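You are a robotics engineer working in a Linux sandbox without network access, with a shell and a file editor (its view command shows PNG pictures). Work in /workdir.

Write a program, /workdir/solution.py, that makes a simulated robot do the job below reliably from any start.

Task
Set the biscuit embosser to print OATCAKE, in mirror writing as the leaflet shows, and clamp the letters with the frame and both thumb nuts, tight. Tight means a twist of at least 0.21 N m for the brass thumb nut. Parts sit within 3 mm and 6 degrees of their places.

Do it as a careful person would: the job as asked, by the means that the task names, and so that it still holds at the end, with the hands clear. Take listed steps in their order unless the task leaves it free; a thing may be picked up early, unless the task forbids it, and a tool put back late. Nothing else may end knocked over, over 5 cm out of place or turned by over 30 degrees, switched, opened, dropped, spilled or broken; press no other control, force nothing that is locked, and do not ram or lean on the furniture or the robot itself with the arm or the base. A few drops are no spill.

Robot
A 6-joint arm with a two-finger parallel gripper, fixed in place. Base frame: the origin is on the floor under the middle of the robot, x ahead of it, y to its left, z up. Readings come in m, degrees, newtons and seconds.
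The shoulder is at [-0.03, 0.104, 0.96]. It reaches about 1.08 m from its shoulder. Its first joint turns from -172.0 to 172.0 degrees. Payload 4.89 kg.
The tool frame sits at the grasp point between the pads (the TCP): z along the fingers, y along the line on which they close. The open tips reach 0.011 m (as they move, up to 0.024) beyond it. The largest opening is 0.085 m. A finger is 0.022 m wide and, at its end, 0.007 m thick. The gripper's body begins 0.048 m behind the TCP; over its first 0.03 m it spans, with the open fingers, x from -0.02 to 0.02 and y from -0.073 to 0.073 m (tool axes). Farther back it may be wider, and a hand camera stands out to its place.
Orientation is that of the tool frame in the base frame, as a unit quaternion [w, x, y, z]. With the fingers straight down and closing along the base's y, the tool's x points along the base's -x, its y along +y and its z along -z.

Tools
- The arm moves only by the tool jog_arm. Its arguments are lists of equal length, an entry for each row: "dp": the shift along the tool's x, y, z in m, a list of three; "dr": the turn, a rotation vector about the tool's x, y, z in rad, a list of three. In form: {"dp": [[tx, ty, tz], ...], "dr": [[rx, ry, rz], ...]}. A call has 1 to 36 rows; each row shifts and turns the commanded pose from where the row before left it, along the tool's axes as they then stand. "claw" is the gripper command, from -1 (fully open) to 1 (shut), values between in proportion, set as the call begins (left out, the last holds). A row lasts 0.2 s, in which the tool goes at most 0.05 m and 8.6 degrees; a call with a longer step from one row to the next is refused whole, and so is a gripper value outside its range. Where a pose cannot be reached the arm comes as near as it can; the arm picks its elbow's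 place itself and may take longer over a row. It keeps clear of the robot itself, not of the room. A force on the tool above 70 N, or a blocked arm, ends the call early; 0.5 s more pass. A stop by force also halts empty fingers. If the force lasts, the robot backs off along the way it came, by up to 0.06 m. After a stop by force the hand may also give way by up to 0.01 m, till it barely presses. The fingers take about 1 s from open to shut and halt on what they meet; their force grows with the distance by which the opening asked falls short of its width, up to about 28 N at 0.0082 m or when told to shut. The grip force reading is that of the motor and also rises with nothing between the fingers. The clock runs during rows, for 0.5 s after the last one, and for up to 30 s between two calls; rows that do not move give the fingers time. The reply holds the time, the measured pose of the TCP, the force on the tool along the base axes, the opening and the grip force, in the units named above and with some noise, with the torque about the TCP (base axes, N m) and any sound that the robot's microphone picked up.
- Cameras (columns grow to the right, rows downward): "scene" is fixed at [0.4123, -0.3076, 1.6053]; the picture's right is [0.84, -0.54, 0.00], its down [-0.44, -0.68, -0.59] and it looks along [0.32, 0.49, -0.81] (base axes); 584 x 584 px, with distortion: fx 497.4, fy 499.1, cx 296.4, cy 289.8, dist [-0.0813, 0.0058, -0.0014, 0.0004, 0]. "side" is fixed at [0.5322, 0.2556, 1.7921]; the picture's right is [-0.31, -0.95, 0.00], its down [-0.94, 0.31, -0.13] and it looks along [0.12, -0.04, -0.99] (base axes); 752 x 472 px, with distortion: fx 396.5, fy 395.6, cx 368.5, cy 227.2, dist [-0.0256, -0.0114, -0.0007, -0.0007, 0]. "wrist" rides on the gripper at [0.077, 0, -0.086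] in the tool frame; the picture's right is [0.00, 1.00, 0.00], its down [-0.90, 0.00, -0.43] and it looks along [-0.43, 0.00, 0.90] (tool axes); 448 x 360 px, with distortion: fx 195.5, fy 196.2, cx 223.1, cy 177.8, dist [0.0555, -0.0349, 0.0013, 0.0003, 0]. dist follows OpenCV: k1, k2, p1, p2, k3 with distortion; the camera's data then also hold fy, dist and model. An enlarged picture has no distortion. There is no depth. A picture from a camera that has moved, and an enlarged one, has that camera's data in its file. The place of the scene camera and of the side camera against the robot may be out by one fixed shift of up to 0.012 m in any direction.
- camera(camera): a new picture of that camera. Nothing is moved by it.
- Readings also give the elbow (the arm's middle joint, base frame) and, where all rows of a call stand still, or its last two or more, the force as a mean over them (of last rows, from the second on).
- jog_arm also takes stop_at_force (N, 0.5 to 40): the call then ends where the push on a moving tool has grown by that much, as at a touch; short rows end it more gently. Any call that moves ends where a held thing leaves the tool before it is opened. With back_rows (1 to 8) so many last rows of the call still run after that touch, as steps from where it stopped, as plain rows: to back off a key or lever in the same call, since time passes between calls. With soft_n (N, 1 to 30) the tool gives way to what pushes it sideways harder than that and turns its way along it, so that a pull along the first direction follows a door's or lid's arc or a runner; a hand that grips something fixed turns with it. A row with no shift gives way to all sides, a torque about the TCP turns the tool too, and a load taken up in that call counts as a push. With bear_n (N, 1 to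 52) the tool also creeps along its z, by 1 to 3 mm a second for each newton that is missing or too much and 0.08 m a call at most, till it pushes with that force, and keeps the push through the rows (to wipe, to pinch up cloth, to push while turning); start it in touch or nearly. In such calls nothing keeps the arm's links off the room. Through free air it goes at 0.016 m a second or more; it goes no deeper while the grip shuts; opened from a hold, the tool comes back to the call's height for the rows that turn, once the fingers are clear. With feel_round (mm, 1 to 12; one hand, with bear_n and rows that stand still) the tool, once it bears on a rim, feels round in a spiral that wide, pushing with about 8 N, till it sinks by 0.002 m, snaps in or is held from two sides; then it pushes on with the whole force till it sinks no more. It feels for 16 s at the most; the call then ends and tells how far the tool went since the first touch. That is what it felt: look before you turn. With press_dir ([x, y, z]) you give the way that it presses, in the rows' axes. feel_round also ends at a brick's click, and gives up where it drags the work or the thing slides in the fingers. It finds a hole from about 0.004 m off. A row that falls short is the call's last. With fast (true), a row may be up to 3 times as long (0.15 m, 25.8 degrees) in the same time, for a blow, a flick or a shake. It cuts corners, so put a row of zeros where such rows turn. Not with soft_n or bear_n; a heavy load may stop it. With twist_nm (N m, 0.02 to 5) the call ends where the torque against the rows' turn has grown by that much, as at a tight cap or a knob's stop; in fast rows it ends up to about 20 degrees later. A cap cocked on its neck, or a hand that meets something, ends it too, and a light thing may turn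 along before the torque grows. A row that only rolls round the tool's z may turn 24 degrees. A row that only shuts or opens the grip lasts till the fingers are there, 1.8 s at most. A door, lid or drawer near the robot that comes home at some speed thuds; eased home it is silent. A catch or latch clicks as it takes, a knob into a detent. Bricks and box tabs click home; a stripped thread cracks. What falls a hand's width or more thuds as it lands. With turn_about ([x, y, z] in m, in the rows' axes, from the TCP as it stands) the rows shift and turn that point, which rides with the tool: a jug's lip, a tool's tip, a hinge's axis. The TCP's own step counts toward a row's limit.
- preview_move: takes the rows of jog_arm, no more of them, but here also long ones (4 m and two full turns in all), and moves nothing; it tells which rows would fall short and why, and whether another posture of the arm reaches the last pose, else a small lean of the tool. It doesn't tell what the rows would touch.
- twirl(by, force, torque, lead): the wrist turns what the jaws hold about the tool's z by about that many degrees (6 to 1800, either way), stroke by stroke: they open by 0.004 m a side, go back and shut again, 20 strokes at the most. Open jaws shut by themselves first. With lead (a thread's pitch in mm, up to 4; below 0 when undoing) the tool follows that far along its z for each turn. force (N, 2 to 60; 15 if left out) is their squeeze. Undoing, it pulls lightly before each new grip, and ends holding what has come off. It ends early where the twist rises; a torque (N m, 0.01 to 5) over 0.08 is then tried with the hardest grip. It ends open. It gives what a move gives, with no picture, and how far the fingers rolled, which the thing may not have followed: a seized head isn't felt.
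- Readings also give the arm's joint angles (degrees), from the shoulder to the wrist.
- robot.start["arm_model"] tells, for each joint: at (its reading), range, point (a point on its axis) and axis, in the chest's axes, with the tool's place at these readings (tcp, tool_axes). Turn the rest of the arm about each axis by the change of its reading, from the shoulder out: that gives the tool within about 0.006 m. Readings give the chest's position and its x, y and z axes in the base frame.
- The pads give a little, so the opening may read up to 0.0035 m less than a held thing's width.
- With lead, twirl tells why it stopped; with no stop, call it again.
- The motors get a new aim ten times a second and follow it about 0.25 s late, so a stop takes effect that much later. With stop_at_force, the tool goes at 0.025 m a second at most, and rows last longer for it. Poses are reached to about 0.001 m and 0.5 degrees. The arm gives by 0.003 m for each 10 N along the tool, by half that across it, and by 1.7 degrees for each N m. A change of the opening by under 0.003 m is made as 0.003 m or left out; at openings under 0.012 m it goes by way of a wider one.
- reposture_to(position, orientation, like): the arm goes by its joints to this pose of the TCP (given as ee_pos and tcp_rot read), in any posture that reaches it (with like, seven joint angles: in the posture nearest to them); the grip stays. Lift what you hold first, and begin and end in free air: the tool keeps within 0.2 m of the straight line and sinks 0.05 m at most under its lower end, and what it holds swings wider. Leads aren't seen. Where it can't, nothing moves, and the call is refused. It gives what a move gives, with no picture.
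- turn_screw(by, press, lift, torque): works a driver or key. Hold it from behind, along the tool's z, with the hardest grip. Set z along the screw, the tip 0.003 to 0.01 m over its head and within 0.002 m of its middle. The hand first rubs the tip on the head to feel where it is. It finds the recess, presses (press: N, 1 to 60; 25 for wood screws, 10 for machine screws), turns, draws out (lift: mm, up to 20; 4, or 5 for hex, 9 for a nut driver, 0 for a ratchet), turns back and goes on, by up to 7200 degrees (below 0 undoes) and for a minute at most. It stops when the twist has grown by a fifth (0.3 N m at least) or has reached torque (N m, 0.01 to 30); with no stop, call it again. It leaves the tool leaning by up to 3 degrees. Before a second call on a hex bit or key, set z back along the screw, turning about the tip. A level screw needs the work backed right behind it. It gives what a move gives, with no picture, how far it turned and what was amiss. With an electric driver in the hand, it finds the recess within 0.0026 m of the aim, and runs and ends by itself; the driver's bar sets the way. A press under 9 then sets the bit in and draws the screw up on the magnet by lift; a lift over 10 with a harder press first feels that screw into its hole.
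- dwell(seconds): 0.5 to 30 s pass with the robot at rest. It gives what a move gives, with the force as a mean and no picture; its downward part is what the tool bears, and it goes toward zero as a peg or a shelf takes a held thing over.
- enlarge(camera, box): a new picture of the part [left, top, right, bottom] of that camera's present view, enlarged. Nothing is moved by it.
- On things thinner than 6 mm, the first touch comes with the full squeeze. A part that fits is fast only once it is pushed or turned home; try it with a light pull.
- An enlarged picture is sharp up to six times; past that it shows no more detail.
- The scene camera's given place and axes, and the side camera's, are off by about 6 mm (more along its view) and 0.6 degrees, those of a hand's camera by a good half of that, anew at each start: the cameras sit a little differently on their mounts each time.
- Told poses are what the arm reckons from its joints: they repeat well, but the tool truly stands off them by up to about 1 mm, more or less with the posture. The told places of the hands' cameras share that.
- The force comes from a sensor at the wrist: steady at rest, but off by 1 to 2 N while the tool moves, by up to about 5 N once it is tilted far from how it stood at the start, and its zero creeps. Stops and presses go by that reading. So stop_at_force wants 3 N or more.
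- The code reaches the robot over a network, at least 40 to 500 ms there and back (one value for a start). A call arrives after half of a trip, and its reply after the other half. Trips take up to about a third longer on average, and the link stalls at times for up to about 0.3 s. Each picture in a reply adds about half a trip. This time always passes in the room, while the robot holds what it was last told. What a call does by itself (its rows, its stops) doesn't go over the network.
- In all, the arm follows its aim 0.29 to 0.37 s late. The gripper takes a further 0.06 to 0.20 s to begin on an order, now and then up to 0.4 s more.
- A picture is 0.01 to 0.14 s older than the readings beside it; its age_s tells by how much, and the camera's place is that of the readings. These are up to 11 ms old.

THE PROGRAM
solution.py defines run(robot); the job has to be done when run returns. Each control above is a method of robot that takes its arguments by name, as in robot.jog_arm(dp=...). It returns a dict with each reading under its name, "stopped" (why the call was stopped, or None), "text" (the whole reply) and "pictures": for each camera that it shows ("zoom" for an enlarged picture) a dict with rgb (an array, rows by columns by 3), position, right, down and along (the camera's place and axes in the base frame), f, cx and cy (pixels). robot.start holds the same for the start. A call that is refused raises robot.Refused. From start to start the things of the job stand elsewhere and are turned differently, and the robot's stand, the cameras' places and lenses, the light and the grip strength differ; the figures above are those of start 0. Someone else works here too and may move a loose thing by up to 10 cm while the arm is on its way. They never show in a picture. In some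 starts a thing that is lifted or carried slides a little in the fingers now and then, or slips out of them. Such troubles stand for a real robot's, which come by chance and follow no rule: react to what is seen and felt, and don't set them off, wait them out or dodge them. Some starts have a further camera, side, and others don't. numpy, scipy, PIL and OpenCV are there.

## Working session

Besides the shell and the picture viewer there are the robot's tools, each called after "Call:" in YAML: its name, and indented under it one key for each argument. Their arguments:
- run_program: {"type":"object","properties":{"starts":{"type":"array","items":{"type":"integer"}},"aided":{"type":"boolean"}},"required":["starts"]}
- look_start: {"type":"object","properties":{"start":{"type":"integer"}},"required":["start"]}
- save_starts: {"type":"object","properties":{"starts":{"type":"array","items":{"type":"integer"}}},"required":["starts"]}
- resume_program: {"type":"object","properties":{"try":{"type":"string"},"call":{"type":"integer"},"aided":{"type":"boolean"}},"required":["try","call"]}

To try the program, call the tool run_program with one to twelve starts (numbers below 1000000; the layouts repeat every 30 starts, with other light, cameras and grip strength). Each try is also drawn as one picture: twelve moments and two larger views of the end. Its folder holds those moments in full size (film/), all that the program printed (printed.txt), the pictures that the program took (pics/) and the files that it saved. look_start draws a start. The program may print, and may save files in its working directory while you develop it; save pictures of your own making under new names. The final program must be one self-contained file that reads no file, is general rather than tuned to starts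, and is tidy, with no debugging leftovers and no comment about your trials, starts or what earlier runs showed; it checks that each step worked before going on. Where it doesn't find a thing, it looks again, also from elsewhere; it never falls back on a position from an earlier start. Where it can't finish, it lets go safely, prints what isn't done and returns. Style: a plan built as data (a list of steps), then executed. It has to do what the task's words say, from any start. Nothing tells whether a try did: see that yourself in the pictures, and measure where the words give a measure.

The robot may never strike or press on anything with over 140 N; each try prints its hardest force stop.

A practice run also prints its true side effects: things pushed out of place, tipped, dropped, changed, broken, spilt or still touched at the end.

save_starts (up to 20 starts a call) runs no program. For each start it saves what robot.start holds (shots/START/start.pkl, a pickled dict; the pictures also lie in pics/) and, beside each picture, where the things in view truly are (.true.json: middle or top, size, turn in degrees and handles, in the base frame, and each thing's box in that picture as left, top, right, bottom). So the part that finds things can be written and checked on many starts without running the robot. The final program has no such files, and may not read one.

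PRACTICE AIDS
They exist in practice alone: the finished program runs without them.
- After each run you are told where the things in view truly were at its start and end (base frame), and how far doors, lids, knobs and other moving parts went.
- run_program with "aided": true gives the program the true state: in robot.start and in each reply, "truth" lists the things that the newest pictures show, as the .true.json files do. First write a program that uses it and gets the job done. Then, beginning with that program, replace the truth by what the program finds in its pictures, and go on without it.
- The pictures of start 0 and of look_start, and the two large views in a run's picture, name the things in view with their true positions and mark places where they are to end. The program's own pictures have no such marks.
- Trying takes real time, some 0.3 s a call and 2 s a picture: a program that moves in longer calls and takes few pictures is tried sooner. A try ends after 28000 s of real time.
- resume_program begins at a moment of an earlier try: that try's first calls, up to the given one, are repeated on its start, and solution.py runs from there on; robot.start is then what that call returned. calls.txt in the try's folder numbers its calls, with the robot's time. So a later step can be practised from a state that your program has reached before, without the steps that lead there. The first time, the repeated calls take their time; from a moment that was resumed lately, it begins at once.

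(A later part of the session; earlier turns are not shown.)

```bash
cd /workdir; ls; cat build.sh; wc -l src/*.py; cat src/p0_head.py src/p1_shapes.py
```

```text
__pycache__
build.sh
dev
pics
runs
shots
solution.py
src
start0
#!/bin/bash
# usage: build.sh [extra files]; concatenates the sources into solution.py
cd /workdir
if [ $# -eq 0 ]; then cat src/p[0-9]*.py > solution.py; else cat src/p[0-9]*.py "$@" > solution.py; fi
python3 -m py_compile solution.py && wc -l solution.py
   94 src/p0_head.py
  194 src/p1_shapes.py
  247 src/p2_vision.py
  147 src/p3_arm.py
  149 src/p4_find.py
  148 src/p5_bench.py
  258 src/p6_eyes.py
  246 src/p7_hands.py
  298 src/p8_job.py
   47 src/p9_plan.py
 1828 total
"""Sets the biscuit embosser to print OATCAKE and clamps the letters.

The wrist camera is calibrated on the spot, and every part is measured by
fitting its known shape to enlarged pictures.  The job is the list of steps
that make_plan() builds; each step is checked before the next one begins.
Lengths are in metres and angles in radians unless a name says otherwise.
"""
from collections import Counter
from dataclasses import dataclass
from functools import lru_cache
from itertools import combinations, islice, product

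import cv2
import numpy as np
from scipy.spatial.transform import Rotation

MM = 1e-3
DEG = np.pi / 180
X, Y, Z = np.eye(3)


class Trouble(Exception):
    """An action did not work out; the step may be tried again."""


# ---------------------------------------------------------------- poses

def turn(vector):
    """The 4x4 pose that only turns, by a rotation vector."""
    pose = np.eye(4)
    pose[:3, :3] = cv2.Rodrigues(np.asarray(vector, float))[0]
    return pose


def shift(vector):
    """The 4x4 pose that only shifts."""
    pose = np.eye(4)
    pose[:3, 3] = vector
    return pose


def with_x(pose, other):
    """The pose, spun about its z till its x axis is as near to the other's as can be."""
    return pose @ turn(Z * yaw_of(inverse(pose) @ other))


def level_pose(origin, yaw):
    return shift(origin) @ turn(Z * yaw)


def inverse(pose):
    result = np.eye(4)
    result[:3, :3] = pose[:3, :3].T
    result[:3, 3] = -pose[:3, :3].T @ pose[:3, 3]
    return result


def apply(pose, points):
    return np.asarray(points) @ pose[:3, :3].T + pose[:3, 3]


def unit(vectors):
    vectors = np.asarray(vectors, float)
    return vectors / np.maximum(np.linalg.norm(vectors, axis=-1, keepdims=True), 1e-12)


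def rotation_vector(pose):
    return Rotation.from_matrix(pose[:3, :3]).as_rotvec()


def gap(a, b):
    """Distance and angle between two poses."""
    step = inverse(a) @ b
    return np.linalg.norm(step[:3, 3]), np.linalg.norm(rotation_vector(step))


def between(a, b, share):
    """The pose that lies this share of the straight way from a to b."""
    step = inverse(a) @ b
    return a @ shift(share * step[:3, 3]) @ turn(share * rotation_vector(step))


def yaw_of(pose):
    return np.arctan2(pose[1, 0], pose[0, 0])


def tilt_of(pose):
    return np.arccos(np.clip(pose[2, 2], -1, 1))


def heading(angle):
    return np.array([np.cos(angle), np.sin(angle), 0.0])


# ---------------------------------------------------------------- shapes

WHITE, RED, STEEL, GREEN, BRASS, BLUE, HOLE, BLACK = range(8)


class Shape:
    """A rigid body of convex prisms: (outline, bottom, top, colour), in mm."""

    def __init__(self, prisms, spacing=1.5, bevel=0.0):
        self.prisms, self.bevel = prisms, bevel * MM
        normals, offsets, self.first_face, corners, edges = [], [], [], [], []
        for outline, low, high, colour in prisms:
            outline, low, high, count = np.asarray(outline, float) * MM, low * MM, high * MM, len(outline)
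            under = np.column_stack([outline, np.full(count, low)])
            over = np.column_stack([outline, np.full(count, high)])
            sides = unit(np.cross(np.roll(under, -1, 0) - under, Z))
            self.first_face.append(len(offsets))
            normals += [*sides, Z, -Z]
            offsets += [*np.sum(sides * under, 1), high, -low]
            corners += [*under, *over]
            for i in range(count):
                j = (i + 1) % count
                edges += [(over[i], over[j], sides[i], Z, colour),
                          (under[i], under[j], sides[i], -Z, colour),
                          (under[j], over[j], sides[i], sides[j], colour)]
        self.normals, self.offsets, self.corners = np.array(normals), np.array(offsets), np.array(corners)
        self.colours = np.array([prism[3] for prism in prisms])
        self.corner_colours = np.repeat(self.colours, [2 * len(prism[0]) for prism in prisms])
        self.middle = (self.corners.min(0) + self.corners.max(0)) / 2
        self.radius = np.linalg.norm(self.corners - self.middle, axis=1).max()
        self._sample_edges(edges, spacing * MM)

    def _sample_edges(self, edges, spacing):
        rows = []
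        for number, (start, end, left, right, colour) in enumerate(edges):
            length = np.linalg.norm(end - start)
            if length < 0.3 * MM:
                continue
            count = max(1, round(length / spacing))
            for share in (np.arange(count) + 0.5) / count:
                rows.append([*(start + share * (end - start)), *((end - start) / length),
                             *left, *right, colour, number])
        rows = np.array(rows)
        self.edge_points, self.edge_ways = rows[:, 0:3], rows[:, 3:6]
        self.edge_faces = rows[:, 6:9], rows[:, 9:12]
        self.edge_colours, self.edge_numbers = rows[:, 12].astype(int), rows[:, 13].astype(int)

    def distance(self, points):
        """A lower bound on each point's distance from the body; below 0 inside."""
        beyond = points @ self.normals.T - self.offsets
        return np.maximum.reduceat(beyond, self.first_face, axis=1).min(1)

    def cast(self, origin, rays):
        """Range (inf for a miss), colour and face normal where each ray first hits."""
        slope = rays @ self.normals.T
        slope[np.abs(slope) < 1e-9] = 1e-9
        crossing = (self.offsets - self.normals @ origin) / slope
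        entering = np.where(slope < 0, crossing, -np.inf)
        enters = np.maximum.reduceat(entering, self.first_face, axis=1)
        leaves = np.minimum.reduceat(np.where(slope > 0, crossing, np.inf), self.first_face, axis=1)
        enters[(enters > leaves) | (enters < 0)] = np.inf
        ranges = enters.min(1)
        return ranges, self.colours[enters.argmin(1)], self.normals[(entering == ranges[:, None]).argmax(1)]


def box(xs, ys, zs, colour):
    (x0, x1), (y0, y1) = sorted(xs), sorted(ys)
    return [(x0, y0), (x1, y0), (x1, y1), (x0, y1)], min(zs), max(zs), colour


def disc(x, radius, zs, colour, sides=16):
    angles = np.arange(sides) * 2 * np.pi / sides
    return np.column_stack([x + radius * np.cos(angles), radius * np.sin(angles)]), *zs, colour


def stroke(start, end):
    """One raised bar of a letter."""
    way = unit(np.subtract(end, start))
    side = 1.4 * np.array([-way[1], way[0]])
    start, end = start - 0.75 * way, end + 0.75 * way
    return [start - side, end - side, end + side, start + side], 28, 31, RED


# The mirrored letters as lines on a block's face, in mm, with y towards the letter's top.
GLYPHS = {
    "O": [[(-3.1, 9.1), (3.1, 9.1), (6.9, 4.5), (6.9, -4.5), (3.1, -9.1), (-3.1, -9.1), (-6.9, -4.5),
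           (-6.9, 4.5), (-3.1, 9.1)]],
    "A": [[(-6.9, -9.1), (0, 9.1), (6.9, -9.1)], [(-4.4, -3.2), (4.4, -3.2)]],
    "T": [[(-7, 9.1), (7, 9.1)], [(0, 9.1), (0, -9.1)]],
    "C": [[(-6.9, 5.2), (-3.3, 9.1), (3.3, 9.1), (6.9, 4.5), (6.9, -4.5), (3.3, -9.1), (-3.3, -9.1),
           (-6.9, -5.2)]],
    "K": [[(6.2, 9.1), (6.2, -9.1)], [(6.2, -1.5), (-6.3, 9.1)], [(1.7, 2.8), (-6.9, -9.1)]],
    "E": [[(-6.3, 9.1), (6.2, 9.1), (6.2, -9.1), (-6.3, -9.1)], [(6.2, 0), (-3.6, 0)]],
    "L": [[(5.5, 9.1), (5.5, -9.1), (-6.3, -9.1)]],
    "R": [[(6.2, -9.1), (6.2, 9.1), (-3.5, 9.1), (-6.2, 6.2), (-6.2, 2.3), (-3.6, 0), (6.2, 0)],
          [(-0.4, 0), (-6.6, -9.1)]],
}
POCKET_PITCH, POCKET_FLOOR, POCKET_RIM = 26.0, 12.0, 20.0
STUD_X, STUD_TOP = 112.0, 48.0
FOOT_HEIGHT, BLOCK_HEIGHT, FRAME_THICKNESS, NUT_HEIGHT = 10.0, 31.0, 6.0, 16.0
BOARD = 390.0, 170.0, 10.0    # half length, half width, thickness
REST_Y, REST_HEIGHT = -110.0, 14.0    # the frame's rests on the board
WORD = "OATCAKE"
PARTS = [*WORD, "frame", "nut", "nut"]


def block_prisms(lines):
    body = [box((-11, 11), (-18, 18), (0, FOOT_HEIGHT), WHITE), box((-11, 11), (-13, 13), (FOOT_HEIGHT, 28), WHITE)]
    return body + [stroke(*pair) for line in lines for pair in zip(line, line[1:])]


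def bed_prisms():
    walls = POCKET_FLOOR, POCKET_RIM
    prisms = [box((-130, 130), (-30, 30), (0, POCKET_FLOOR), STEEL)]
    for sign in (-1, 1):
        prisms += [box((-130, 130), (sign * 18.8, sign * 30), walls, STEEL),
                   box((sign * 89.6, sign * 130), (-18.8, 18.8), walls, STEEL),
                   disc(sign * STUD_X, 4, (POCKET_RIM, STUD_TOP), STEEL)]
    for x in (np.arange(6) - 2.5) * POCKET_PITCH:
        prisms.append(box((x - 1.4, x + 1.4), (-18.8, 18.8), walls, STEEL))
    return prisms


def frame_prisms():
    prisms = []
    for sign in (-1, 1):
        prisms += [box((-92, 92), (sign * 14, sign * 26), (0, FRAME_THICKNESS), GREEN),
                   box((sign * 92, sign * 128), (-26, 26), (0, FRAME_THICKNESS), GREEN),
                   disc(sign * STUD_X, 5, (FRAME_THICKNESS, FRAME_THICKNESS + 0.02), HOLE)]
    return prisms


SHAPES = {letter: Shape(block_prisms(lines), 1.0, 0.5) for letter, lines in GLYPHS.items()}
SHAPES.update(
    blank=Shape(block_prisms([]), 1.0, 0.5),
    bed=Shape(bed_prisms(), 2.0, 0.5),
    frame=Shape(frame_prisms(), 2.0, 0.3),
    nut=Shape([disc(0, 15.08, (5, NUT_HEIGHT), BRASS, 12), disc(0, 8, (0, 5), BRASS),
               disc(0, 4.3, (NUT_HEIGHT, NUT_HEIGHT + 0.02), HOLE), disc(0, 4.3, (-0.02, 0), HOLE)], 1.0),
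    stud=Shape([disc(0, 4, (-18, 0), STEEL)], 1.0, 0.8),
    lump=Shape([disc(0, 24, (0, 34), WHITE, 8)], 5.0),
    rests=Shape([box((x - 6, x + 6), (REST_Y - 36, REST_Y + 36), (0, REST_HEIGHT), BLUE) for x in (-100, 100)], 4.0),
    board=Shape([box((-BOARD[0], BOARD[0]), (-BOARD[1], BOARD[1]), (-BOARD[2], 0), BLUE)], 8.0, 2.0),
    table=Shape([box((-900, 900), (-600, 600), (-100, -BOARD[2]), WHITE),
                 box((-900, -560), (-600, 600), (-100, 90), WHITE),
                 box((560, 900), (-600, 600), (-100, 90), WHITE)], 200.0),
    leaflet=Shape([box((-250, 250), (0, 120), (-20, 345), WHITE)], 20.0))


@dataclass(eq=False)
class Thing:
    """A body and its pose in the base frame.  Every part's origin is under its middle."""
    kind: str
    pose: np.ndarray
    seat: np.ndarray = None    # its pose on the bed, once it is fitted
    twist: float = 0.0         # how tight a nut has been turned, in N m

    @property
    def shape(self):
        return SHAPES[self.kind]

    @property
    def body(self):
        return self.shape, self.pose

    @property
    def middle(self):
        return apply(self.pose, self.shape.middle)

    @property
    def corners(self):
        return apply(self.pose, self.shape.corners)


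def tip_reach(opening):
    """How far the finger tips stand beyond the TCP; the fingers swing on links."""
    return np.sqrt(0.0571 ** 2 - (opening / 2 - 0.0049) ** 2) - 0.0325


@lru_cache(maxsize=None)
def hand_shape(opening_mm):
    """The gripper and its camera in the tool frame."""
    half, tip = opening_mm / 2, tip_reach(opening_mm * MM) / MM
    prisms = [box((-20, 20), (-42, 42), (-100, -48), BLACK), disc(0, 42, (-190, -95), BLACK, 8),
              box((64, 90), (-14, 14), (-105, -80), BLACK), box((38, 101), (-14, 14), (-130, -92), BLACK),
              box((-56, -20), (-22, 22), (-130, -84), BLACK)]
    for sign in (-1, 1):
        prisms += [box((-11, 11), (sign * half, sign * (half + 7)), (tip - 38, tip), BLACK),
                   box((-8, 8), (sign * (half + 7), sign * (half + 14)), (tip - 38, tip - 4), BLACK),
                   box((-18, 18), (sign * half, sign * (half + 35)), (tip - 62, tip - 38), BLACK),
                   box((-20, 20), (sign * 20, sign * 73), (-105, tip - 62), BLACK)]
    return Shape(prisms, 5.0)
```

```bash
cd /workdir; cat src/p2_vision.py src/p3_arm.py
```

```text
# ---------------------------------------------------------------- pictures

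class Lens:
    """What is known about a camera beyond what its pictures tell."""

    def __init__(self):
        self.mount = np.eye(4)
        self.gains = np.ones(3, np.float32)

    def balance(self, view):
        """Takes the pale table top, which fills much of a wide view, as grey."""
        pixels = view.rgb.reshape(-1, 3)
        brightness = pixels.sum(1)
        low, high = np.percentile(brightness, (60, 85))
        self.gains = np.float32(190 / np.median(pixels[(brightness >= low) & (brightness <= high)], axis=0))


def camera_pose(picture):
    pose = shift(picture["position"])
    axes = np.column_stack([picture[axis] for axis in ("right", "down", "along")])
    pose[:3, :3] = Rotation.from_matrix(axes).as_matrix()
    return pose


class View:
    """An enlarged picture, its camera's reckoned pose, and the hand (shape, pose) that was in its way."""

    def __init__(self, picture, told, lens, hand):
        self.told, self.lens, self.hand = told, lens, [hand]
        self.f, self.centre = picture["f"], np.array([picture["cx"], picture["cy"]])
        self.rgb = cv2.GaussianBlur(np.asarray(picture["rgb"], np.float32), (0, 0), 0.8)
        self.size = np.array(self.rgb.shape[1::-1])

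    @property
    def pose(self):
        return self.told @ self.lens.mount

    @property
    def origin(self):
        return self.pose[:3, 3]

    def project(self, points):
        local = apply(inverse(self.pose), points)
        return self.centre + self.f * local[..., :2] / np.maximum(local[..., 2:], 1e-6)

    def rays(self, pixels):
        flat = (np.asarray(pixels, float) - self.centre) / self.f
        return unit(np.concatenate([flat, np.ones_like(flat[..., :1])], -1) @ self.pose[:3, :3].T)

    def on_level(self, pixels, z):
        rays = self.rays(pixels)
        return self.origin + rays * (z - self.origin[2]) / rays[..., 2:]

    def pixel_size(self, points):
        return apply(inverse(self.pose), points)[..., 2] / self.f

    def inside(self, pixels, margin=0):
        return np.all((pixels >= margin) & (pixels <= self.size - 1 - margin), axis=-1)

    def shows(self, points, margin=0):
        """Which of the points lie in the picture and not behind the hand."""
        points = np.atleast_2d(points)
        ranges = cast(self.hand, self.origin, unit(points - self.origin))[0]
        return self.inside(self.project(points), margin) & (ranges > np.linalg.norm(points - self.origin, axis=1))

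    def mask(self, colour):
        r, g, b = np.moveaxis(self.rgb * self.lens.gains + 4, -1, 0)
        warm, yellow = r / g, g / b
        return {RED: (warm > 1.42) & (yellow < 1.35) & (r > g + 15),
                BRASS: (yellow > 1.42) & (warm > 1.0) & (warm < 1.8) & (g > b + 10),
                GREEN: (warm < 0.82) & (yellow > 1.03),
                BLUE: (warm < 0.9) & (yellow < 0.9)}[colour]

    def covered(self, clouds, margin):
        """The pixels within the hulls of the point clouds, or within a margin (m) round them."""
        mask = np.zeros(self.rgb.shape[:2], np.uint8)
        for points in clouds:
            if len(points) and self.pixel_size(points).min() > 0.02 / self.f:
                hull = cv2.convexHull(np.int32(np.round(self.project(points))))
                cv2.fillConvexPoly(mask, hull, 1)
                cv2.polylines(mask, [hull], True, 1, 1 + int(2 * margin / self.pixel_size(points).mean()))
        return mask > 0


def sample(image, pixels):
    """The image at fractional pixels, given as a grid (rows, columns, 2)."""
    return cv2.remap(np.asarray(image, np.float32), np.asarray(pixels, np.float32), None, cv2.INTER_LINEAR)


def cast(bodies, origin, rays):
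    """Range, colour and normal of each ray's first hit among bodies (shape, pose)."""
    ranges, colours, normals = np.full(len(rays), np.inf), np.full(len(rays), -1), np.zeros((len(rays), 3))
    for shape, pose in bodies:
        towards = apply(pose, shape.middle) - origin
        near = np.nonzero(np.linalg.norm(np.cross(rays, towards), axis=1) < shape.radius)[0]
        if len(near):
            hit, colour, normal = shape.cast(apply(inverse(pose), origin), rays[near] @ pose[:3, :3])
            first = hit < ranges[near]
            near = near[first]
            ranges[near], colours[near], normals[near] = hit[first], colour[first], normal[first] @ pose[:3, :3].T
    return ranges, colours, normals


# ---------------------------------------------------------------- fitting a shape to pictures

# The mix of r, g and b that rises on entering a patch of each colour.
COLOUR_STEP = {RED: (0.9, -0.9, 0.0), GREEN: (-0.5, 1.5, -1.0)}


class Outline:
    """The points on a body's edges that one view ought to show."""

    def __init__(self, view, shape, pose, others):
        self.view = view
        points = apply(pose, shape.edge_points)
        pixel = np.median(view.pixel_size(points))
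        rays = unit(points - view.origin)
        across = np.cross(rays, shape.edge_ways @ pose[:3, :3].T)
        kept = np.nonzero(view.inside(view.project(points), 4) & (np.linalg.norm(across, axis=1) > 0.3))[0]
        hidden = cast([(shape, pose), *others, *view.hand], view.origin, rays[kept])[0]
        kept = kept[hidden > np.linalg.norm(points[kept] - view.origin, axis=1) - 0.15 * MM]
        points, across, own = points[kept], unit(across[kept]), shape.edge_colours[kept]

        step = across * max(0.4 * MM, 1.5 * pixel)
        (range_a, colour_a, normal_a), (range_b, colour_b, normal_b) = (
            cast([(shape, pose)], view.origin, unit(points + sign * step - view.origin)) for sign in (1, -1))
        border = (colour_a != colour_b) & ((colour_a == own) | (colour_b == own))
        jump = np.abs(np.minimum(range_a, 9) - np.minimum(range_b, 9)) > 4 * MM
        fold = (colour_a == own) & (colour_b == own) & (jump | (np.sum(normal_a * normal_b, 1) < 0.7))
        coloured = np.isin(own, list(COLOUR_STEP))
        useful = (border & ((own != WHITE) | ((colour_a != RED) & (colour_b != RED)))) | (fold & ~coloured)
        for sign in (4, -4):
            beside = unit(points + sign * step - view.origin)
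            useful &= cast(view.hand, view.origin, beside)[0] > np.linalg.norm(points - view.origin, axis=1)

        local = across @ pose[:3, :3]
        left, right = (faces[kept] for faces in shape.edge_faces)
        outward = local * np.sign(np.sum(local * (left + right), 1))[:, None]
        grazing = (np.sum(outward * left, 1) > 0) & (np.sum(outward * right, 1) > 0)
        rounding = np.where(grazing[:, None], outward, unit(left + right)) - (left + right)
        rounding[np.sum(left * right, 1) > 0.5] = 0
        self.points = (shape.edge_points[kept] + shape.bevel * rounding)[useful]
        self.across = (local * np.where(colour_b == own, -1, 1)[:, None])[useful]
        self.colours, self.numbers = own[useful], shape.edge_numbers[kept][useful]
        self.weights = np.where(coloured, 1.0, np.where(border, 0.6, 0.25))[useful]

    def search(self, pose, reach, slip=(0, 0)):
        """Looks across each edge, up to reach (m) to either side, for the step that shows it."""
        view, points = self.view, apply(pose, self.points)
        pixels = view.project(points)
        self.normals = unit(view.project(points + 1e-4 * self.across @ pose[:3, :3].T) - pixels)
        pixels = pixels + slip
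        span = max(2.5, reach / np.median(view.pixel_size(points)))
        offsets = np.linspace(-span, span, 2 * int(min(span * 1.5, 30)) + 1)
        lines = pixels[:, None] + offsets[:, None] * self.normals[:, None]
        step = max(0.75, offsets[1] - offsets[0]) * self.normals[:, None]
        rise = (sample(view.rgb, lines + step) - sample(view.rgb, lines - step)) * view.lens.gains
        smooth, count = rise.copy(), np.ones(len(rise))
        for by in (-1, 1):
            same = np.roll(self.numbers, by) == self.numbers
            smooth[same] += np.roll(rise, by, 0)[same]
            count += same
        smooth /= count[:, None, None]
        strength = np.linalg.norm(smooth, axis=2) / 1.7
        for colour, mix in COLOUR_STEP.items():
            strength[self.colours == colour] = np.maximum(smooth[self.colours == colour] @ np.float32(mix), 0)
        strength[~view.inside(lines, 2)] = 0
        peaks = (strength[:, 1:-1] >= strength[:, :-2]) & (strength[:, 1:-1] > strength[:, 2:])
        appeal = peaks * np.sqrt(strength[:, 1:-1]) * np.exp(-(offsets[1:-1] / span) ** 2)
        best, rows = appeal.argmax(1) + 1, np.arange(len(points))
        before, top, after = (strength[rows, best + i] for i in (-1, 0, 1))
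        vertex = np.clip(0.5 * (before - after) / np.minimum(before - 2 * top + after, -1e-6), -0.5, 0.5)
        self.found = pixels + (offsets[best] + vertex * (offsets[1] - offsets[0]))[:, None] * self.normals
        light = np.clip((sample(view.rgb, lines) * view.lens.gains).max((1, 2)) / 110, 0.4, 1)
        self.trust = (appeal.max(1) > 0) * np.clip((top / light - 2.0) / 6.0, 0, 1)

    def residuals(self, pose, slip=(0, 0)):
        """Misfit in pixels, and its slopes for a twist of the body and of the camera."""
        view, points = self.view, apply(pose, self.points)
        local = apply(inverse(view.pose), points)
        misfit = np.sum((view.project(points) + slip - self.found) * self.normals, 1)
        depth = -np.sum(self.normals * local[:, :2], 1) / local[:, 2]
        slope = np.column_stack([self.normals, depth]) * view.f / local[:, 2:]
        in_body = slope @ view.pose[:3, :3].T @ pose[:3, :3]
        return (misfit, np.hstack([in_body, np.cross(self.points, in_body)]),
                -np.hstack([slope, np.cross(local, slope)]))


# How far a fit may stray from its guess: shifts along, then turns about, the body's x, y and z.
FREE = (0.02, 0.02, 0.02, 0.5, 0.5, 0.5)
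LEVEL = (0.02, 0.02, 0.02, 1e-6, 1e-6, 0.5)
SLIDING = (0.02, 0.02, 1e-7, 1e-6, 1e-6, 0.5)
MOUNT_PLAY = (3 * MM,) * 3 + (0.5 * DEG,) * 3
POSE_SCATTER = 0.15 * MM


def twist_of(pose):
    return np.concatenate([pose[:3, 3], rotation_vector(pose)])


def fit(shape, guess, views, others=(), play=FREE, reaches=(3, 1.5, 0.8, 0.5), calibrate=False):
    """Moves a shape onto its edges in the views, searching as far as each of reaches (mm) in turn.

    Returns the pose and the share of its edges that were found there.  With
    calibrate, the mount of the views' camera is fitted as well.
    """
    pose, lens, slips = guess.copy(), views[0].lens, np.zeros((len(views), 2))
    scatter = [POSE_SCATTER / view.pixel_size(apply(guess, shape.middle)) for view in views]
    stiffness = np.concatenate([play, MOUNT_PLAY if calibrate else [1e-9] * 6, np.repeat(scatter, 2)]) ** -2.0
    outlines = []
    for stage, reach in enumerate(reaches):
        if stage == 0 or reaches[stage - 1] > 1:
            outlines = [(i, Outline(view, shape, pose, others)) for i, view in enumerate(views)]
            outlines = [(i, outline) for i, outline in outlines if len(outline.points) >= 8]
        if not outlines:
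            return guess, 0.0
        for _ in range(2):
            for i, outline in outlines:
                outline.search(pose, reach * MM, slips[i])
            for _ in range(3):
                strayed = np.concatenate([twist_of(inverse(guess) @ pose), twist_of(lens.mount) * calibrate,
                                          slips.ravel()])
                normal, pull = np.diag(stiffness), stiffness * strayed
                for i, outline in outlines:
                    misfit, body, camera = outline.residuals(pose, slips[i])
                    slopes = np.zeros((len(misfit), len(stiffness)))
                    slopes[:, :12] = np.hstack([body, camera])
                    slopes[:, 12 + 2 * i:14 + 2 * i] = outline.normals
                    scale = max(0.7, 0.3 * reach * MM / POSE_SCATTER * scatter[i])
                    weights = outline.weights * outline.trust / (1 + (misfit / scale) ** 2) / scale ** 2 / 4
                    normal += slopes.T @ (slopes * weights[:, None])
                    pull += slopes.T @ (weights * misfit)
                size = np.sqrt(np.diag(normal))
                step = -np.linalg.solve(normal / np.outer(size, size), pull / size) / size
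                pose = pose @ shift(step[:3]) @ turn(step[3:6])
                if calibrate:
                    lens.mount = lens.mount @ shift(step[6:9]) @ turn(step[9:12])
                slips += step[12:].reshape(-1, 2)
    found = total = 0.0
    for i, outline in outlines:
        allowed = max(1.0, 0.3 * MM / POSE_SCATTER * scatter[i])
        close = np.abs(outline.residuals(pose, slips[i])[0]) < allowed
        found += np.sum(outline.weights * outline.trust * close)
        total += np.sum(outline.weights)
    return pose, found / total


# ---------------------------------------------------------------- the arm

FINGERS_DOWN = np.diag([-1.0, 1.0, -1.0, 1.0])
STILL = np.eye(4)
WIDEST = 0.085
SIGHT = 12 * DEG    # from the tool's axis to the middle of the camera's free view


def tool_pose(reply):
    pose = shift(reply["ee_pos"])
    pose[:3, :3] = Rotation.from_quat(np.roll(reply["tcp_rot"], -1)).as_matrix()
    return pose


class Linkage:
    """The arm's geometry: a turret, two links in an upright plane and an offset wrist."""

    def __init__(self, start):
        model = start["arm_model"]
        points, side = np.array(model["point"]) + start["chest position"], np.array(model["axis"][1])
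        self.shoulder = points[0]
        self.links = [np.linalg.norm(np.cross(points[i] - points[j], side)) for i, j in ((3, 1), (4, 3))]
        self.offset = (points[5] - points[0]) @ side
        self.knuckle = (points[5] - points[6]) @ model["axis"][5]
        self.hand = (points[6] - points[5]) @ model["axis"][6] + np.linalg.norm(
            np.add(model["tcp"], start["chest position"]) - points[6])
        self.roll_limit = (model["range"][6][1] - 6) * DEG

    def solve(self, pose):
        """The turret's angle, the last joint's angle, the reach to spare and the wrist's three centres."""
        last = apply(pose, -self.hand * Z)
        out = last - self.shoulder
        turret = np.arctan2(out[1], out[0]) - np.arcsin(self.offset / max(np.hypot(*out[:2]), self.offset))
        side = heading(turret + np.pi / 2)
        axis = unit(np.cross(side, pose[:3, 2]))
        middle = last + self.knuckle * axis
        first = middle - self.offset * side
        roll = np.arctan2(np.cross(axis, pose[:3, 0]) @ pose[:3, 2], axis @ pose[:3, 0])
        return turret, roll, sum(self.links) - np.linalg.norm(first - self.shoulder), np.array([first, middle, last])

    def reaches(self, pose, spare=0.006, roll_spare=0.0):
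        _, roll, left, _ = self.solve(pose)
        return left > spare and abs(roll) < self.roll_limit - roll_spare

    def outward(self, point):
        return unit((point - self.shoulder) * (1, 1, 0))

    def split(self, pose):
        """A tool orientation as a lean (rotation vector) and a yaw that the last joint can unwind to."""
        lean = np.cross(-Z, pose[:3, 2])
        lean = unit(lean) * np.arctan2(np.linalg.norm(lean), -pose[2, 2])
        yaw = yaw_of(turn(-lean) @ pose @ FINGERS_DOWN)
        turret, roll, _, _ = self.solve(pose)
        return lean, yaw + 2 * np.pi * np.round((turret - roll - yaw) / (2 * np.pi))

    def swing(self, start, end, share):
        """A pose on the way from start to end that keeps within the last joint's range."""
        (lean_a, yaw_a), (lean_b, yaw_b) = self.split(start), self.split(end)
        return (shift(start[:3, 3] + share * (end[:3, 3] - start[:3, 3])) @ turn(lean_a + share * (lean_b - lean_a))
                @ turn(Z * (yaw_a + share * (yaw_b - yaw_a))) @ FINGERS_DOWN)


class Arm:
    """Turns poses into rows of jog_arm and takes the wrist camera's pictures."""

    def __init__(self, robot):
        self.robot, self.linkage, self.lens = robot, Linkage(robot.start), Lens()
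        self.read(robot.start)
        self.aim = self.pose
        picture = robot.start["pictures"]["wrist"]
        self.camera = inverse(self.pose) @ camera_pose(picture)
        self.f, self.centre = picture["f"], np.array([picture["cx"], picture["cy"]])
        self.picture_size = np.array(picture["rgb"].shape[1::-1])

    def read(self, reply):
        self.pose, self.opening, self.grip_force = tool_pose(reply), reply["gripper_width"], reply["gripper_force"]
        self.force, self.torque = np.array(reply["wrist_force"]), np.array(reply["ft_torque"])
        return reply

    def rows(self, steps, **options):
        """Runs rows given as relative poses; returns why they ended early, if they did."""
        for first in range(0, len(steps), 36):
            dp, dr = np.hsplit(np.array([twist_of(step) for step in steps[first:first + 36]]), 2)
            reply = self.read(self.robot.jog_arm(dp=dp.tolist(), dr=dr.tolist(), **options))
            if reply["stopped"] or "bear_n" in options:
                self.aim = self.pose
                return reply["stopped"]
            for row in zip(dp, dr):
                self.aim = self.aim @ shift(row[0]) @ turn(row[1])
        return None

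    def move(self, *poses, stride=0.04, rest=False, **options):
        """Goes through the poses in straight lines.  After a rest, in free air, the next move starts afresh."""
        way = [self.aim]
        for pose in poses:
            start = way[-1]
            distance, angle = gap(start, pose)
            count = int(max(distance / stride, angle / (8 * DEG))) + 1
            way += [between(start, pose, (i + 1) / count) for i in range(count)]
        stopped = self.rows([inverse(a) @ b for a, b in zip(way, way[1:])] + [STILL] * 2 * rest, **options)
        if rest and not stopped:
            self.aim = self.pose
        return stopped

    def settle(self, pose):
        """Goes to a pose in free air and corrects what the arm's play leaves over."""
        for _ in range(3):
            self.move(pose, rest=True)
            distance, angle = gap(self.pose, pose)
            if distance < 0.35 * MM and angle < 0.2 * DEG:
                return

    def roll(self, angle, pace, **options):
        """Gives the fingers time for their order, then rolls about the tool's axis by pace for each row."""
        count = int(abs(angle) / pace) + 1
        return self.rows([STILL] + [turn(Z * angle / count)] * count, **options)

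    def set_opening(self, opening):
        self.rows([STILL], claw=claw_for(opening))

    def look(self, points=None):
        """An enlarged picture of the points, or else of all that the wrist camera sees."""
        low, size = np.zeros(2), self.picture_size
        if points is not None:
            local = apply(inverse(self.pose @ self.camera @ self.lens.mount), points)
            pixels = np.clip(self.centre + self.f * local[:, :2] / np.maximum(local[:, 2:], 0.01), 0, size)
            span = size * np.clip((np.ptp(pixels, axis=0) / size).max(), 1 / 6, 1)
            low, size = np.clip((pixels.min(0) + pixels.max(0) - span) / 2, 0, size - span), span
        edges = [int(round(edge)) for edge in (*low, *(low + size))]
        picture = self.robot.enlarge(camera="wrist", box=edges)["pictures"]["zoom"]
        # The picture's own place may be out by a shift; the TCP's is the one that the fingers go by.
        told = camera_pose(picture)
        told[:3, 3] = self.pose[:3, 3] - told[:3, :3] @ inverse(self.camera)[:3, 3]
        return View(picture, told, self.lens, (hand_shape(round(self.opening / MM)), self.pose))

    def viewpoint(self, point, ray, distance, yaw):
        """The tool pose from which the camera sees the point along the ray, clear of the fingers."""
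        tool = turn(Z * yaw) @ FINGERS_DOWN
        sight = tool[:3, :3] @ [-np.sin(SIGHT), 0, np.cos(SIGHT)]
        tool = turn(unit(np.cross(sight, ray)) * np.arccos(np.clip(sight @ ray, -1, 1))) @ tool
        return shift(point - distance * ray - (tool @ self.camera)[:3, 3]) @ tool


def claw_for(opening):
    return float(np.clip(1 - 2 * opening / WIDEST, -1, 1))
```

```bash
cd /workdir; cat src/p4_find.py src/p5_bench.py
```

```text
# ---------------------------------------------------------------- finding things

MAP_CELL = 2 * MM


def patches(mask, least, bridge=0):
    """The pixels (column, row) of each patch of the mask, largest first; small gaps are bridged."""
    grown = cv2.dilate(mask.astype(np.uint8), np.ones((2 * bridge + 1,) * 2, np.uint8))
    labels = cv2.connectedComponents(grown)[1] * mask
    sizes = np.bincount(labels.ravel())[1:]
    return [np.argwhere(labels == i + 1)[:, ::-1] for i in np.argsort(-sizes) if sizes[i] >= least]


def oblong(points):
    """Pose, length and width of the least rectangle round level points; its x points to the right."""
    middle, sides, angle = cv2.minAreaRect(np.float32(points[:, :2] / MM))
    yaw = angle * DEG + (np.pi / 2 if sides[1] > sides[0] else 0)
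    return level_pose([middle[0] * MM, middle[1] * MM, points[0, 2]], yaw % np.pi - np.pi), max(sides), min(sides)


def find_board(view):
    """The board's known size tells its height."""
    for pixels in patches(view.mask(BLUE), 1500):
        if not view.inside(pixels, 2).all():
            continue
        _, length, width = oblong(view.on_level(pixels, view.origin[2] - 1))
        if abs(width / length * BOARD[0] / BOARD[1] - 1) < 0.15:
            guess = oblong(view.on_level(pixels, view.origin[2] - 2 * BOARD[0] / length))[0]
            pose, score = fit(SHAPES["board"], guess, [view], play=LEVEL, reaches=(12, 6, 3))
            if score > 0.4:
                return pose
    return None


def top_view(views, masks, board, height):
    """A map of the masks at a height over the board, and each of its cells in the board's frame."""
    steps = np.arange(-260, 260) * MAP_CELL
    cells = np.stack([*np.meshgrid(steps, steps), np.full((len(steps),) * 2, height)], -1)
    pixels = [view.project(apply(board, cells)) for view in views]
    seen = sum(view.inside(where) for view, where in zip(views, pixels))
    return sum(sample(mask, where) for mask, where in zip(masks, pixels)) / np.maximum(seen, 1), cells


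def find_frame(views, board):
    green, cells = top_view(views, [view.mask(GREEN) for view in views], board, 0.018)
    near = (abs(cells[..., 0]) < (BOARD[0] + 60) * MM) & (cells[..., 1] < BOARD[1] * MM)
    for patch in patches((green > 0.4) & near, 500, 3):
        guess, length, width = oblong(apply(board, cells[patch[:, 1], patch[:, 0]]))
        if abs(length - 256) < 30 and width < 80:
            return guess @ shift(-Z * FRAME_THICKNESS * MM)
    return None


def find_bed(views, board):
    """The bed is where a bar of its size covers most of what is neither board nor frame."""
    other, cells = top_view(views, [~(view.mask(BLUE) | view.mask(GREEN)) for view in views], board, 0.018)
    other[(abs(cells[..., :2]) > (np.array(BOARD[:2]) - 5) * MM).any(-1)] = 0
    best, found = 0.5, None
    for angle in np.arange(-90, 90, 1.5) * DEG:
        points = apply(turn(Z * angle), cells)
        cover = sample(other, (points - cells[0, 0])[..., :2] / MAP_CELL)
        merit = 2 * cv2.blur(cover, (130, 30)) - 1.25 * cv2.blur(cover, (140, 42))
        if merit.max() > best:
            best, found = merit.max(), board @ level_pose(points.reshape(-1, 3)[merit.argmax()] * (1, 1, 0), angle)
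    return found


# A nut's flats may stand at any angle, and the bed's many parallel edges are easily taken for one another.
FIRST_TRIES = {"nut": [turn(Z * angle * DEG) for angle in (0, 10, 20)],
               "bed": [shift(np.array(by) * MM) for by in (0 * X, -3 * X, 3 * X, -2 * Y, 2 * Y)]}


def fit_thing(kind, guess, views, others, play, reaches=(3, 1.5, 0.8, 0.5)):
    """As fit(), but the best of a few tries where one could mislead."""
    return max((fit(SHAPES[kind], guess @ step, views, others, play, reaches)
                for step in FIRST_TRIES.get(kind, [np.eye(4)])), key=lambda result: result[1])


def orientations(tilts, spins):
    """Rotations whose z axes spread evenly over the tilts, each spun about its z (all in degrees)."""
    poses = [turn(heading(side) * tilt * DEG) for tilt in tilts
             for side in np.linspace(0, 2 * np.pi, max(1, round(22 * np.sin(tilt * DEG))), endpoint=False)]
    return np.array([pose @ turn(Z * spin * DEG) for pose in poses for spin in spins])


def into_outlines(corners, rotations, sightings, ground=None):
    """Shifts each rotation of the corners so that their hull fills the sighted patches (view, pixels).

    Returns the poses and their misfits.  With a ground, the origins lie on that level.
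    """
    normals, offsets = [], []
    for (view, pixels), angle in product(sightings, np.arange(12) * np.pi / 6):
        way = heading(angle)[:2]
        extreme = pixels[(pixels @ way).argmax()] + 0.5 * way
        normals.append(unit(np.cross(*view.rays([extreme + (-way[1], way[0]), extreme]))))
        offsets.append(normals[-1] @ view.origin)
    normals = np.array(normals)
    room = offsets - (normals @ rotations[:, :3, :3] @ corners.T).max(2)
    poses = rotations.copy()
    if ground is None:
        poses[:, :3, 3] = room @ np.linalg.pinv(normals).T
    else:
        poses[:, :2, 3] = (room - ground * normals[:, 2]) @ np.linalg.pinv(normals[:, :2]).T
        poses[:, 2, 3] = ground
    return poses, np.abs(room - poses[:, :3, 3] @ normals.T).mean(1)


def likeness(letter, poses, sightings):
    """For each pose, how well the letter's strokes agree with the red in the views."""
    face = np.array(list(product(np.linspace(-9, 9, 13), np.linspace(-12, 12, 17), [29.5]))) * MM
    ink = (SHAPES[letter].distance(face) < 0.3 * MM).astype(float)
    points = face @ np.swapaxes(poses[:, :3, :3], 1, 2) + poses[:, None, :3, 3]
    total = 0
    for view, _ in sightings:
        red = sample(view.mask(RED), view.project(points))
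        facing = np.sum(unit(view.origin - poses[:, :3, 3]) * poses[:, :3, 2], 1) > 0.15
        total += facing * (red @ (ink - ink.mean())) / (red.std(1) + 0.05) / (ink.std() * len(ink))
    return total / len(sightings)


def guesses_for(colour, sightings, ground):
    """The likeliest (kind, pose) for patches of a colour: upright on the ground, or else in any pose."""
    tilts = [0] if ground is not None else range(0, 181, 15)
    if colour == RED:
        rotations = orientations([tilt for tilt in tilts if tilt < 130], range(0, 360, 10))
        sightings, ranked = sorted(sightings, key=lambda sighting: -len(sighting[1]))[:2], []
        for letter in GLYPHS:
            poses = into_outlines(SHAPES[letter].corners[16:], rotations, sightings, ground)[0]
            merit = likeness(letter, poses, sightings)
            ranked += [(merit[i], letter, poses[i]) for i in np.argsort(-merit)[:1 if len(tilts) == 1 else 3]]
        return [entry[1:] for entry in sorted(ranked, key=lambda entry: -entry[0])[:3 if len(tilts) == 1 else 8]]
    kind, spins = ("nut", [0]) if colour == BRASS else ("blank", range(0, 180, 15))
    subsets = [sightings] if len(sightings) < 3 else combinations(sightings, len(sightings) - 1)
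    guesses = []
    for subset in subsets:
        poses, misfit = into_outlines(SHAPES[kind].corners, orientations(tilts, spins), subset, ground)
        guesses += [(misfit[i], kind, poses[i]) for i in np.argsort(misfit)[:3]]
    return [entry[1:] for entry in sorted(guesses, key=lambda entry: entry[0])[:6]]


def identify(colour, sightings, views, others, ground=None):
    """The thing that best explains the sighted patches, and its score."""
    play = FREE if ground is None else SLIDING
    results = [(kind, *fit_thing(kind, guess, views, others, play))
               for kind, guess in guesses_for(colour, sightings, ground)]
    kind, pose, score = max(results, key=lambda result: result[2])
    return Thing(kind, pose), score


# ---------------------------------------------------------------- the bench and what is in the way

CRUISE = 0.060    # above the board, clear of the studs and the nuts on them
FRAME_SEAT = shift(Z * (POCKET_FLOOR + FOOT_HEIGHT) * MM)


def pocket_seat(place):
    """The seat of the word's letter at that place; the word runs from right to left."""
    return shift(np.array([((len(WORD) - 1) / 2 - place) * POCKET_PITCH, 0, POCKET_FLOOR]) * MM)


def nut_seat(side):
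    return FRAME_SEAT @ shift(np.array([side * STUD_X, 0, FRAME_THICKNESS]) * MM)


def spins_of(kind):
    """The turns about its z that leave a part looking the same."""
    return [turn(Z * angle * DEG) for angle in range(0, 360, {"nut": 15, "frame": 180, "O": 180}.get(kind, 360))]


def separation(a, b, enough=0.02):
    """The distance between two bodies (shape, pose), as far as it is under enough."""
    least = enough
    for (shape, pose), (other, other_pose) in ((a, b), (b, a)):
        points = apply(inverse(other_pose) @ pose, shape.edge_points)
        points = points[((points > other.corners.min(0) - enough) & (points < other.corners.max(0) + enough)).all(1)]
        if len(points):
            least = min(least, other.distance(points).min())
    return least


def lowest(bodies):
    return min(apply(pose, shape.corners)[:, 2].min() for shape, pose in bodies)


def square(point, half):
    return point + np.array(list(product((-half, half), (-half, half), [0])))


class Bench:
    """The board, the things on and round it, and the room that they leave."""

    def __init__(self, board, linkage):
        self.board, self.linkage, self.things = Thing("board", board), linkage, []

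    @property
    def level(self):
        return self.board.pose[2, 3]

    @property
    def fixtures(self):
        """The leaflet leans back from the board's far edge."""
        board = self.board.pose
        leaflet = board @ shift(Y * BOARD[1] * MM) @ turn(-X * 37 * DEG)
        return [self.board, Thing("table", board), Thing("rests", board), Thing("leaflet", leaflet)]

    @property
    def bed(self):
        return self.one("bed")

    def one(self, kind):
        return next((thing for thing in self.things if thing.kind == kind), None)

    def fitted(self, kinds=PARTS):
        return [thing for thing in self.things if thing.seat is not None and thing.kind in kinds]

    def loose_parts(self):
        return [thing for thing in self.things if thing.seat is None and thing.kind in PARTS + ["blank"]]

    def at_seat(self, kind, seat):
        return next((thing for thing in self.fitted([kind]) if np.hypot(*(thing.seat - seat)[:2, 3]) < 0.01), None)

    def adopt(self, thing):
        """Counts a part as fitted if it lies on a seat of its own, or is a nut on a stud."""
        pose = inverse(self.bed.pose) @ thing.pose
        if thing.kind == "nut":
            seat = nut_seat(np.sign(pose[0, 3]))
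            aside, rise = np.hypot(*(pose - seat)[:2, 3]), pose[2, 3] - seat[2, 3]
            if aside < 5 * MM and -4 * MM < rise < STUD_TOP * MM - seat[2, 3] and tilt_of(pose) < 15 * DEG:
                thing.seat = shift(Z * rise) @ seat
            return
        seats = [pocket_seat(place) for place, letter in enumerate(WORD) if letter == thing.kind]
        for seat, spin in product([FRAME_SEAT] if thing.kind == "frame" else seats, spins_of(thing.kind)):
            if np.abs(apply(pose - seat @ spin, thing.shape.corners)).max() < 3.5 * MM:
                thing.seat = seat @ spin

    def assembly(self):
        """The bed with the letters and the frame that are fitted on it as one shape, and the bodies round it."""
        parts, prisms = self.fitted([*WORD, "frame"]), list(self.bed.shape.prisms)
        for part in parts:
            turned, offset = part.seat[:2, :2].T, part.seat[:3, 3] / MM
            prisms += [(outline @ turned + offset[:2], low + offset[2], high + offset[2], colour)
                       for outline, low, high, colour in part.shape.prisms]
        return Shape(prisms, 2.0, 0.5), self.bodies(self.bed, *parts)

    def missing(self):
        """The kinds of things that the job needs and that have not been found; a blank may be any letter."""
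        found = Counter(thing.kind for thing in self.things)
        lacking = list((Counter(PARTS + ["bed"]) - found).elements())
        letters = [kind for kind in lacking if kind in GLYPHS]
        return [kind for kind in lacking if kind not in GLYPHS] + letters[found["blank"]:]

    def bodies(self, *left_out):
        return [thing.body for thing in self.things if thing not in left_out]

    def put_bed(self, pose):
        self.bed.pose = pose
        for thing in self.fitted():
            thing.pose = pose @ thing.seat

    def inset(self, points):
        """How far inside the board's edge the points lie."""
        return (np.multiply(BOARD[:2], MM) - abs(apply(inverse(self.board.pose), points)[..., :2])).min(-1)

    def ground_at(self, point):
        return self.level - (BOARD[2] * MM if self.inset(point) < 0 else 0)

    def in_work_area(self, point):
        """On the table round the board, but not on the leaflet with its printed parts."""
        x, y, _ = apply(inverse(self.board.pose), point) / MM
        return abs(x) < BOARD[0] + 110 and -BOARD[1] - 170 < y < BOARD[1] + (0 if abs(x) < 240 else 100)

    def room(self, body, *left_out):
        """The body's distance from the nearest thing or fixture."""
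        middle = apply(body[1], body[0].middle)
        return min((separation(body, other.body) for other in self.things + self.fixtures if other not in left_out
                    and np.linalg.norm(other.middle - middle) < body[0].radius + other.shape.radius + 0.02),
                   default=0.02)

    def hand_room(self, tool, opening, *left_out):
        """As room(), for the hand; nothing where the arm cannot reach or its wrist would be in the way."""
        if not self.linkage.reaches(tool):
            return -1.0
        wrist = self.linkage.solve(tool)[3]
        if wrist[:, 2].min() < self.level + 0.10 or any(
                other.shape.distance(apply(inverse(other.pose), wrist)).min() < 0.085 for other in self.fixtures):
            return -1.0
        return self.room((hand_shape(round(opening / MM)), tool), *left_out)

    def free_spots(self, thing, kept_clear=()):
        """Places on the board within easy reach and with room all round, the nearest to the thing first."""
        spots = apply(self.board.pose, list(product(np.arange(-0.36, 0.37, 0.02), np.arange(-0.14, 0.15, 0.02), [0])))
        spots = spots[np.linalg.norm((spots - self.linkage.shoulder)[:, :2], axis=1) < sum(self.linkage.links) + 0.03]
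        for shape, pose in [*self.bodies(thing), *kept_clear, (SHAPES["rests"], self.board.pose)]:
            spots = spots[shape.distance(apply(inverse(pose), spots + 0.01 * Z)) > 0.045]
        return spots[np.argsort(np.linalg.norm(spots - thing.middle, axis=1))]
```

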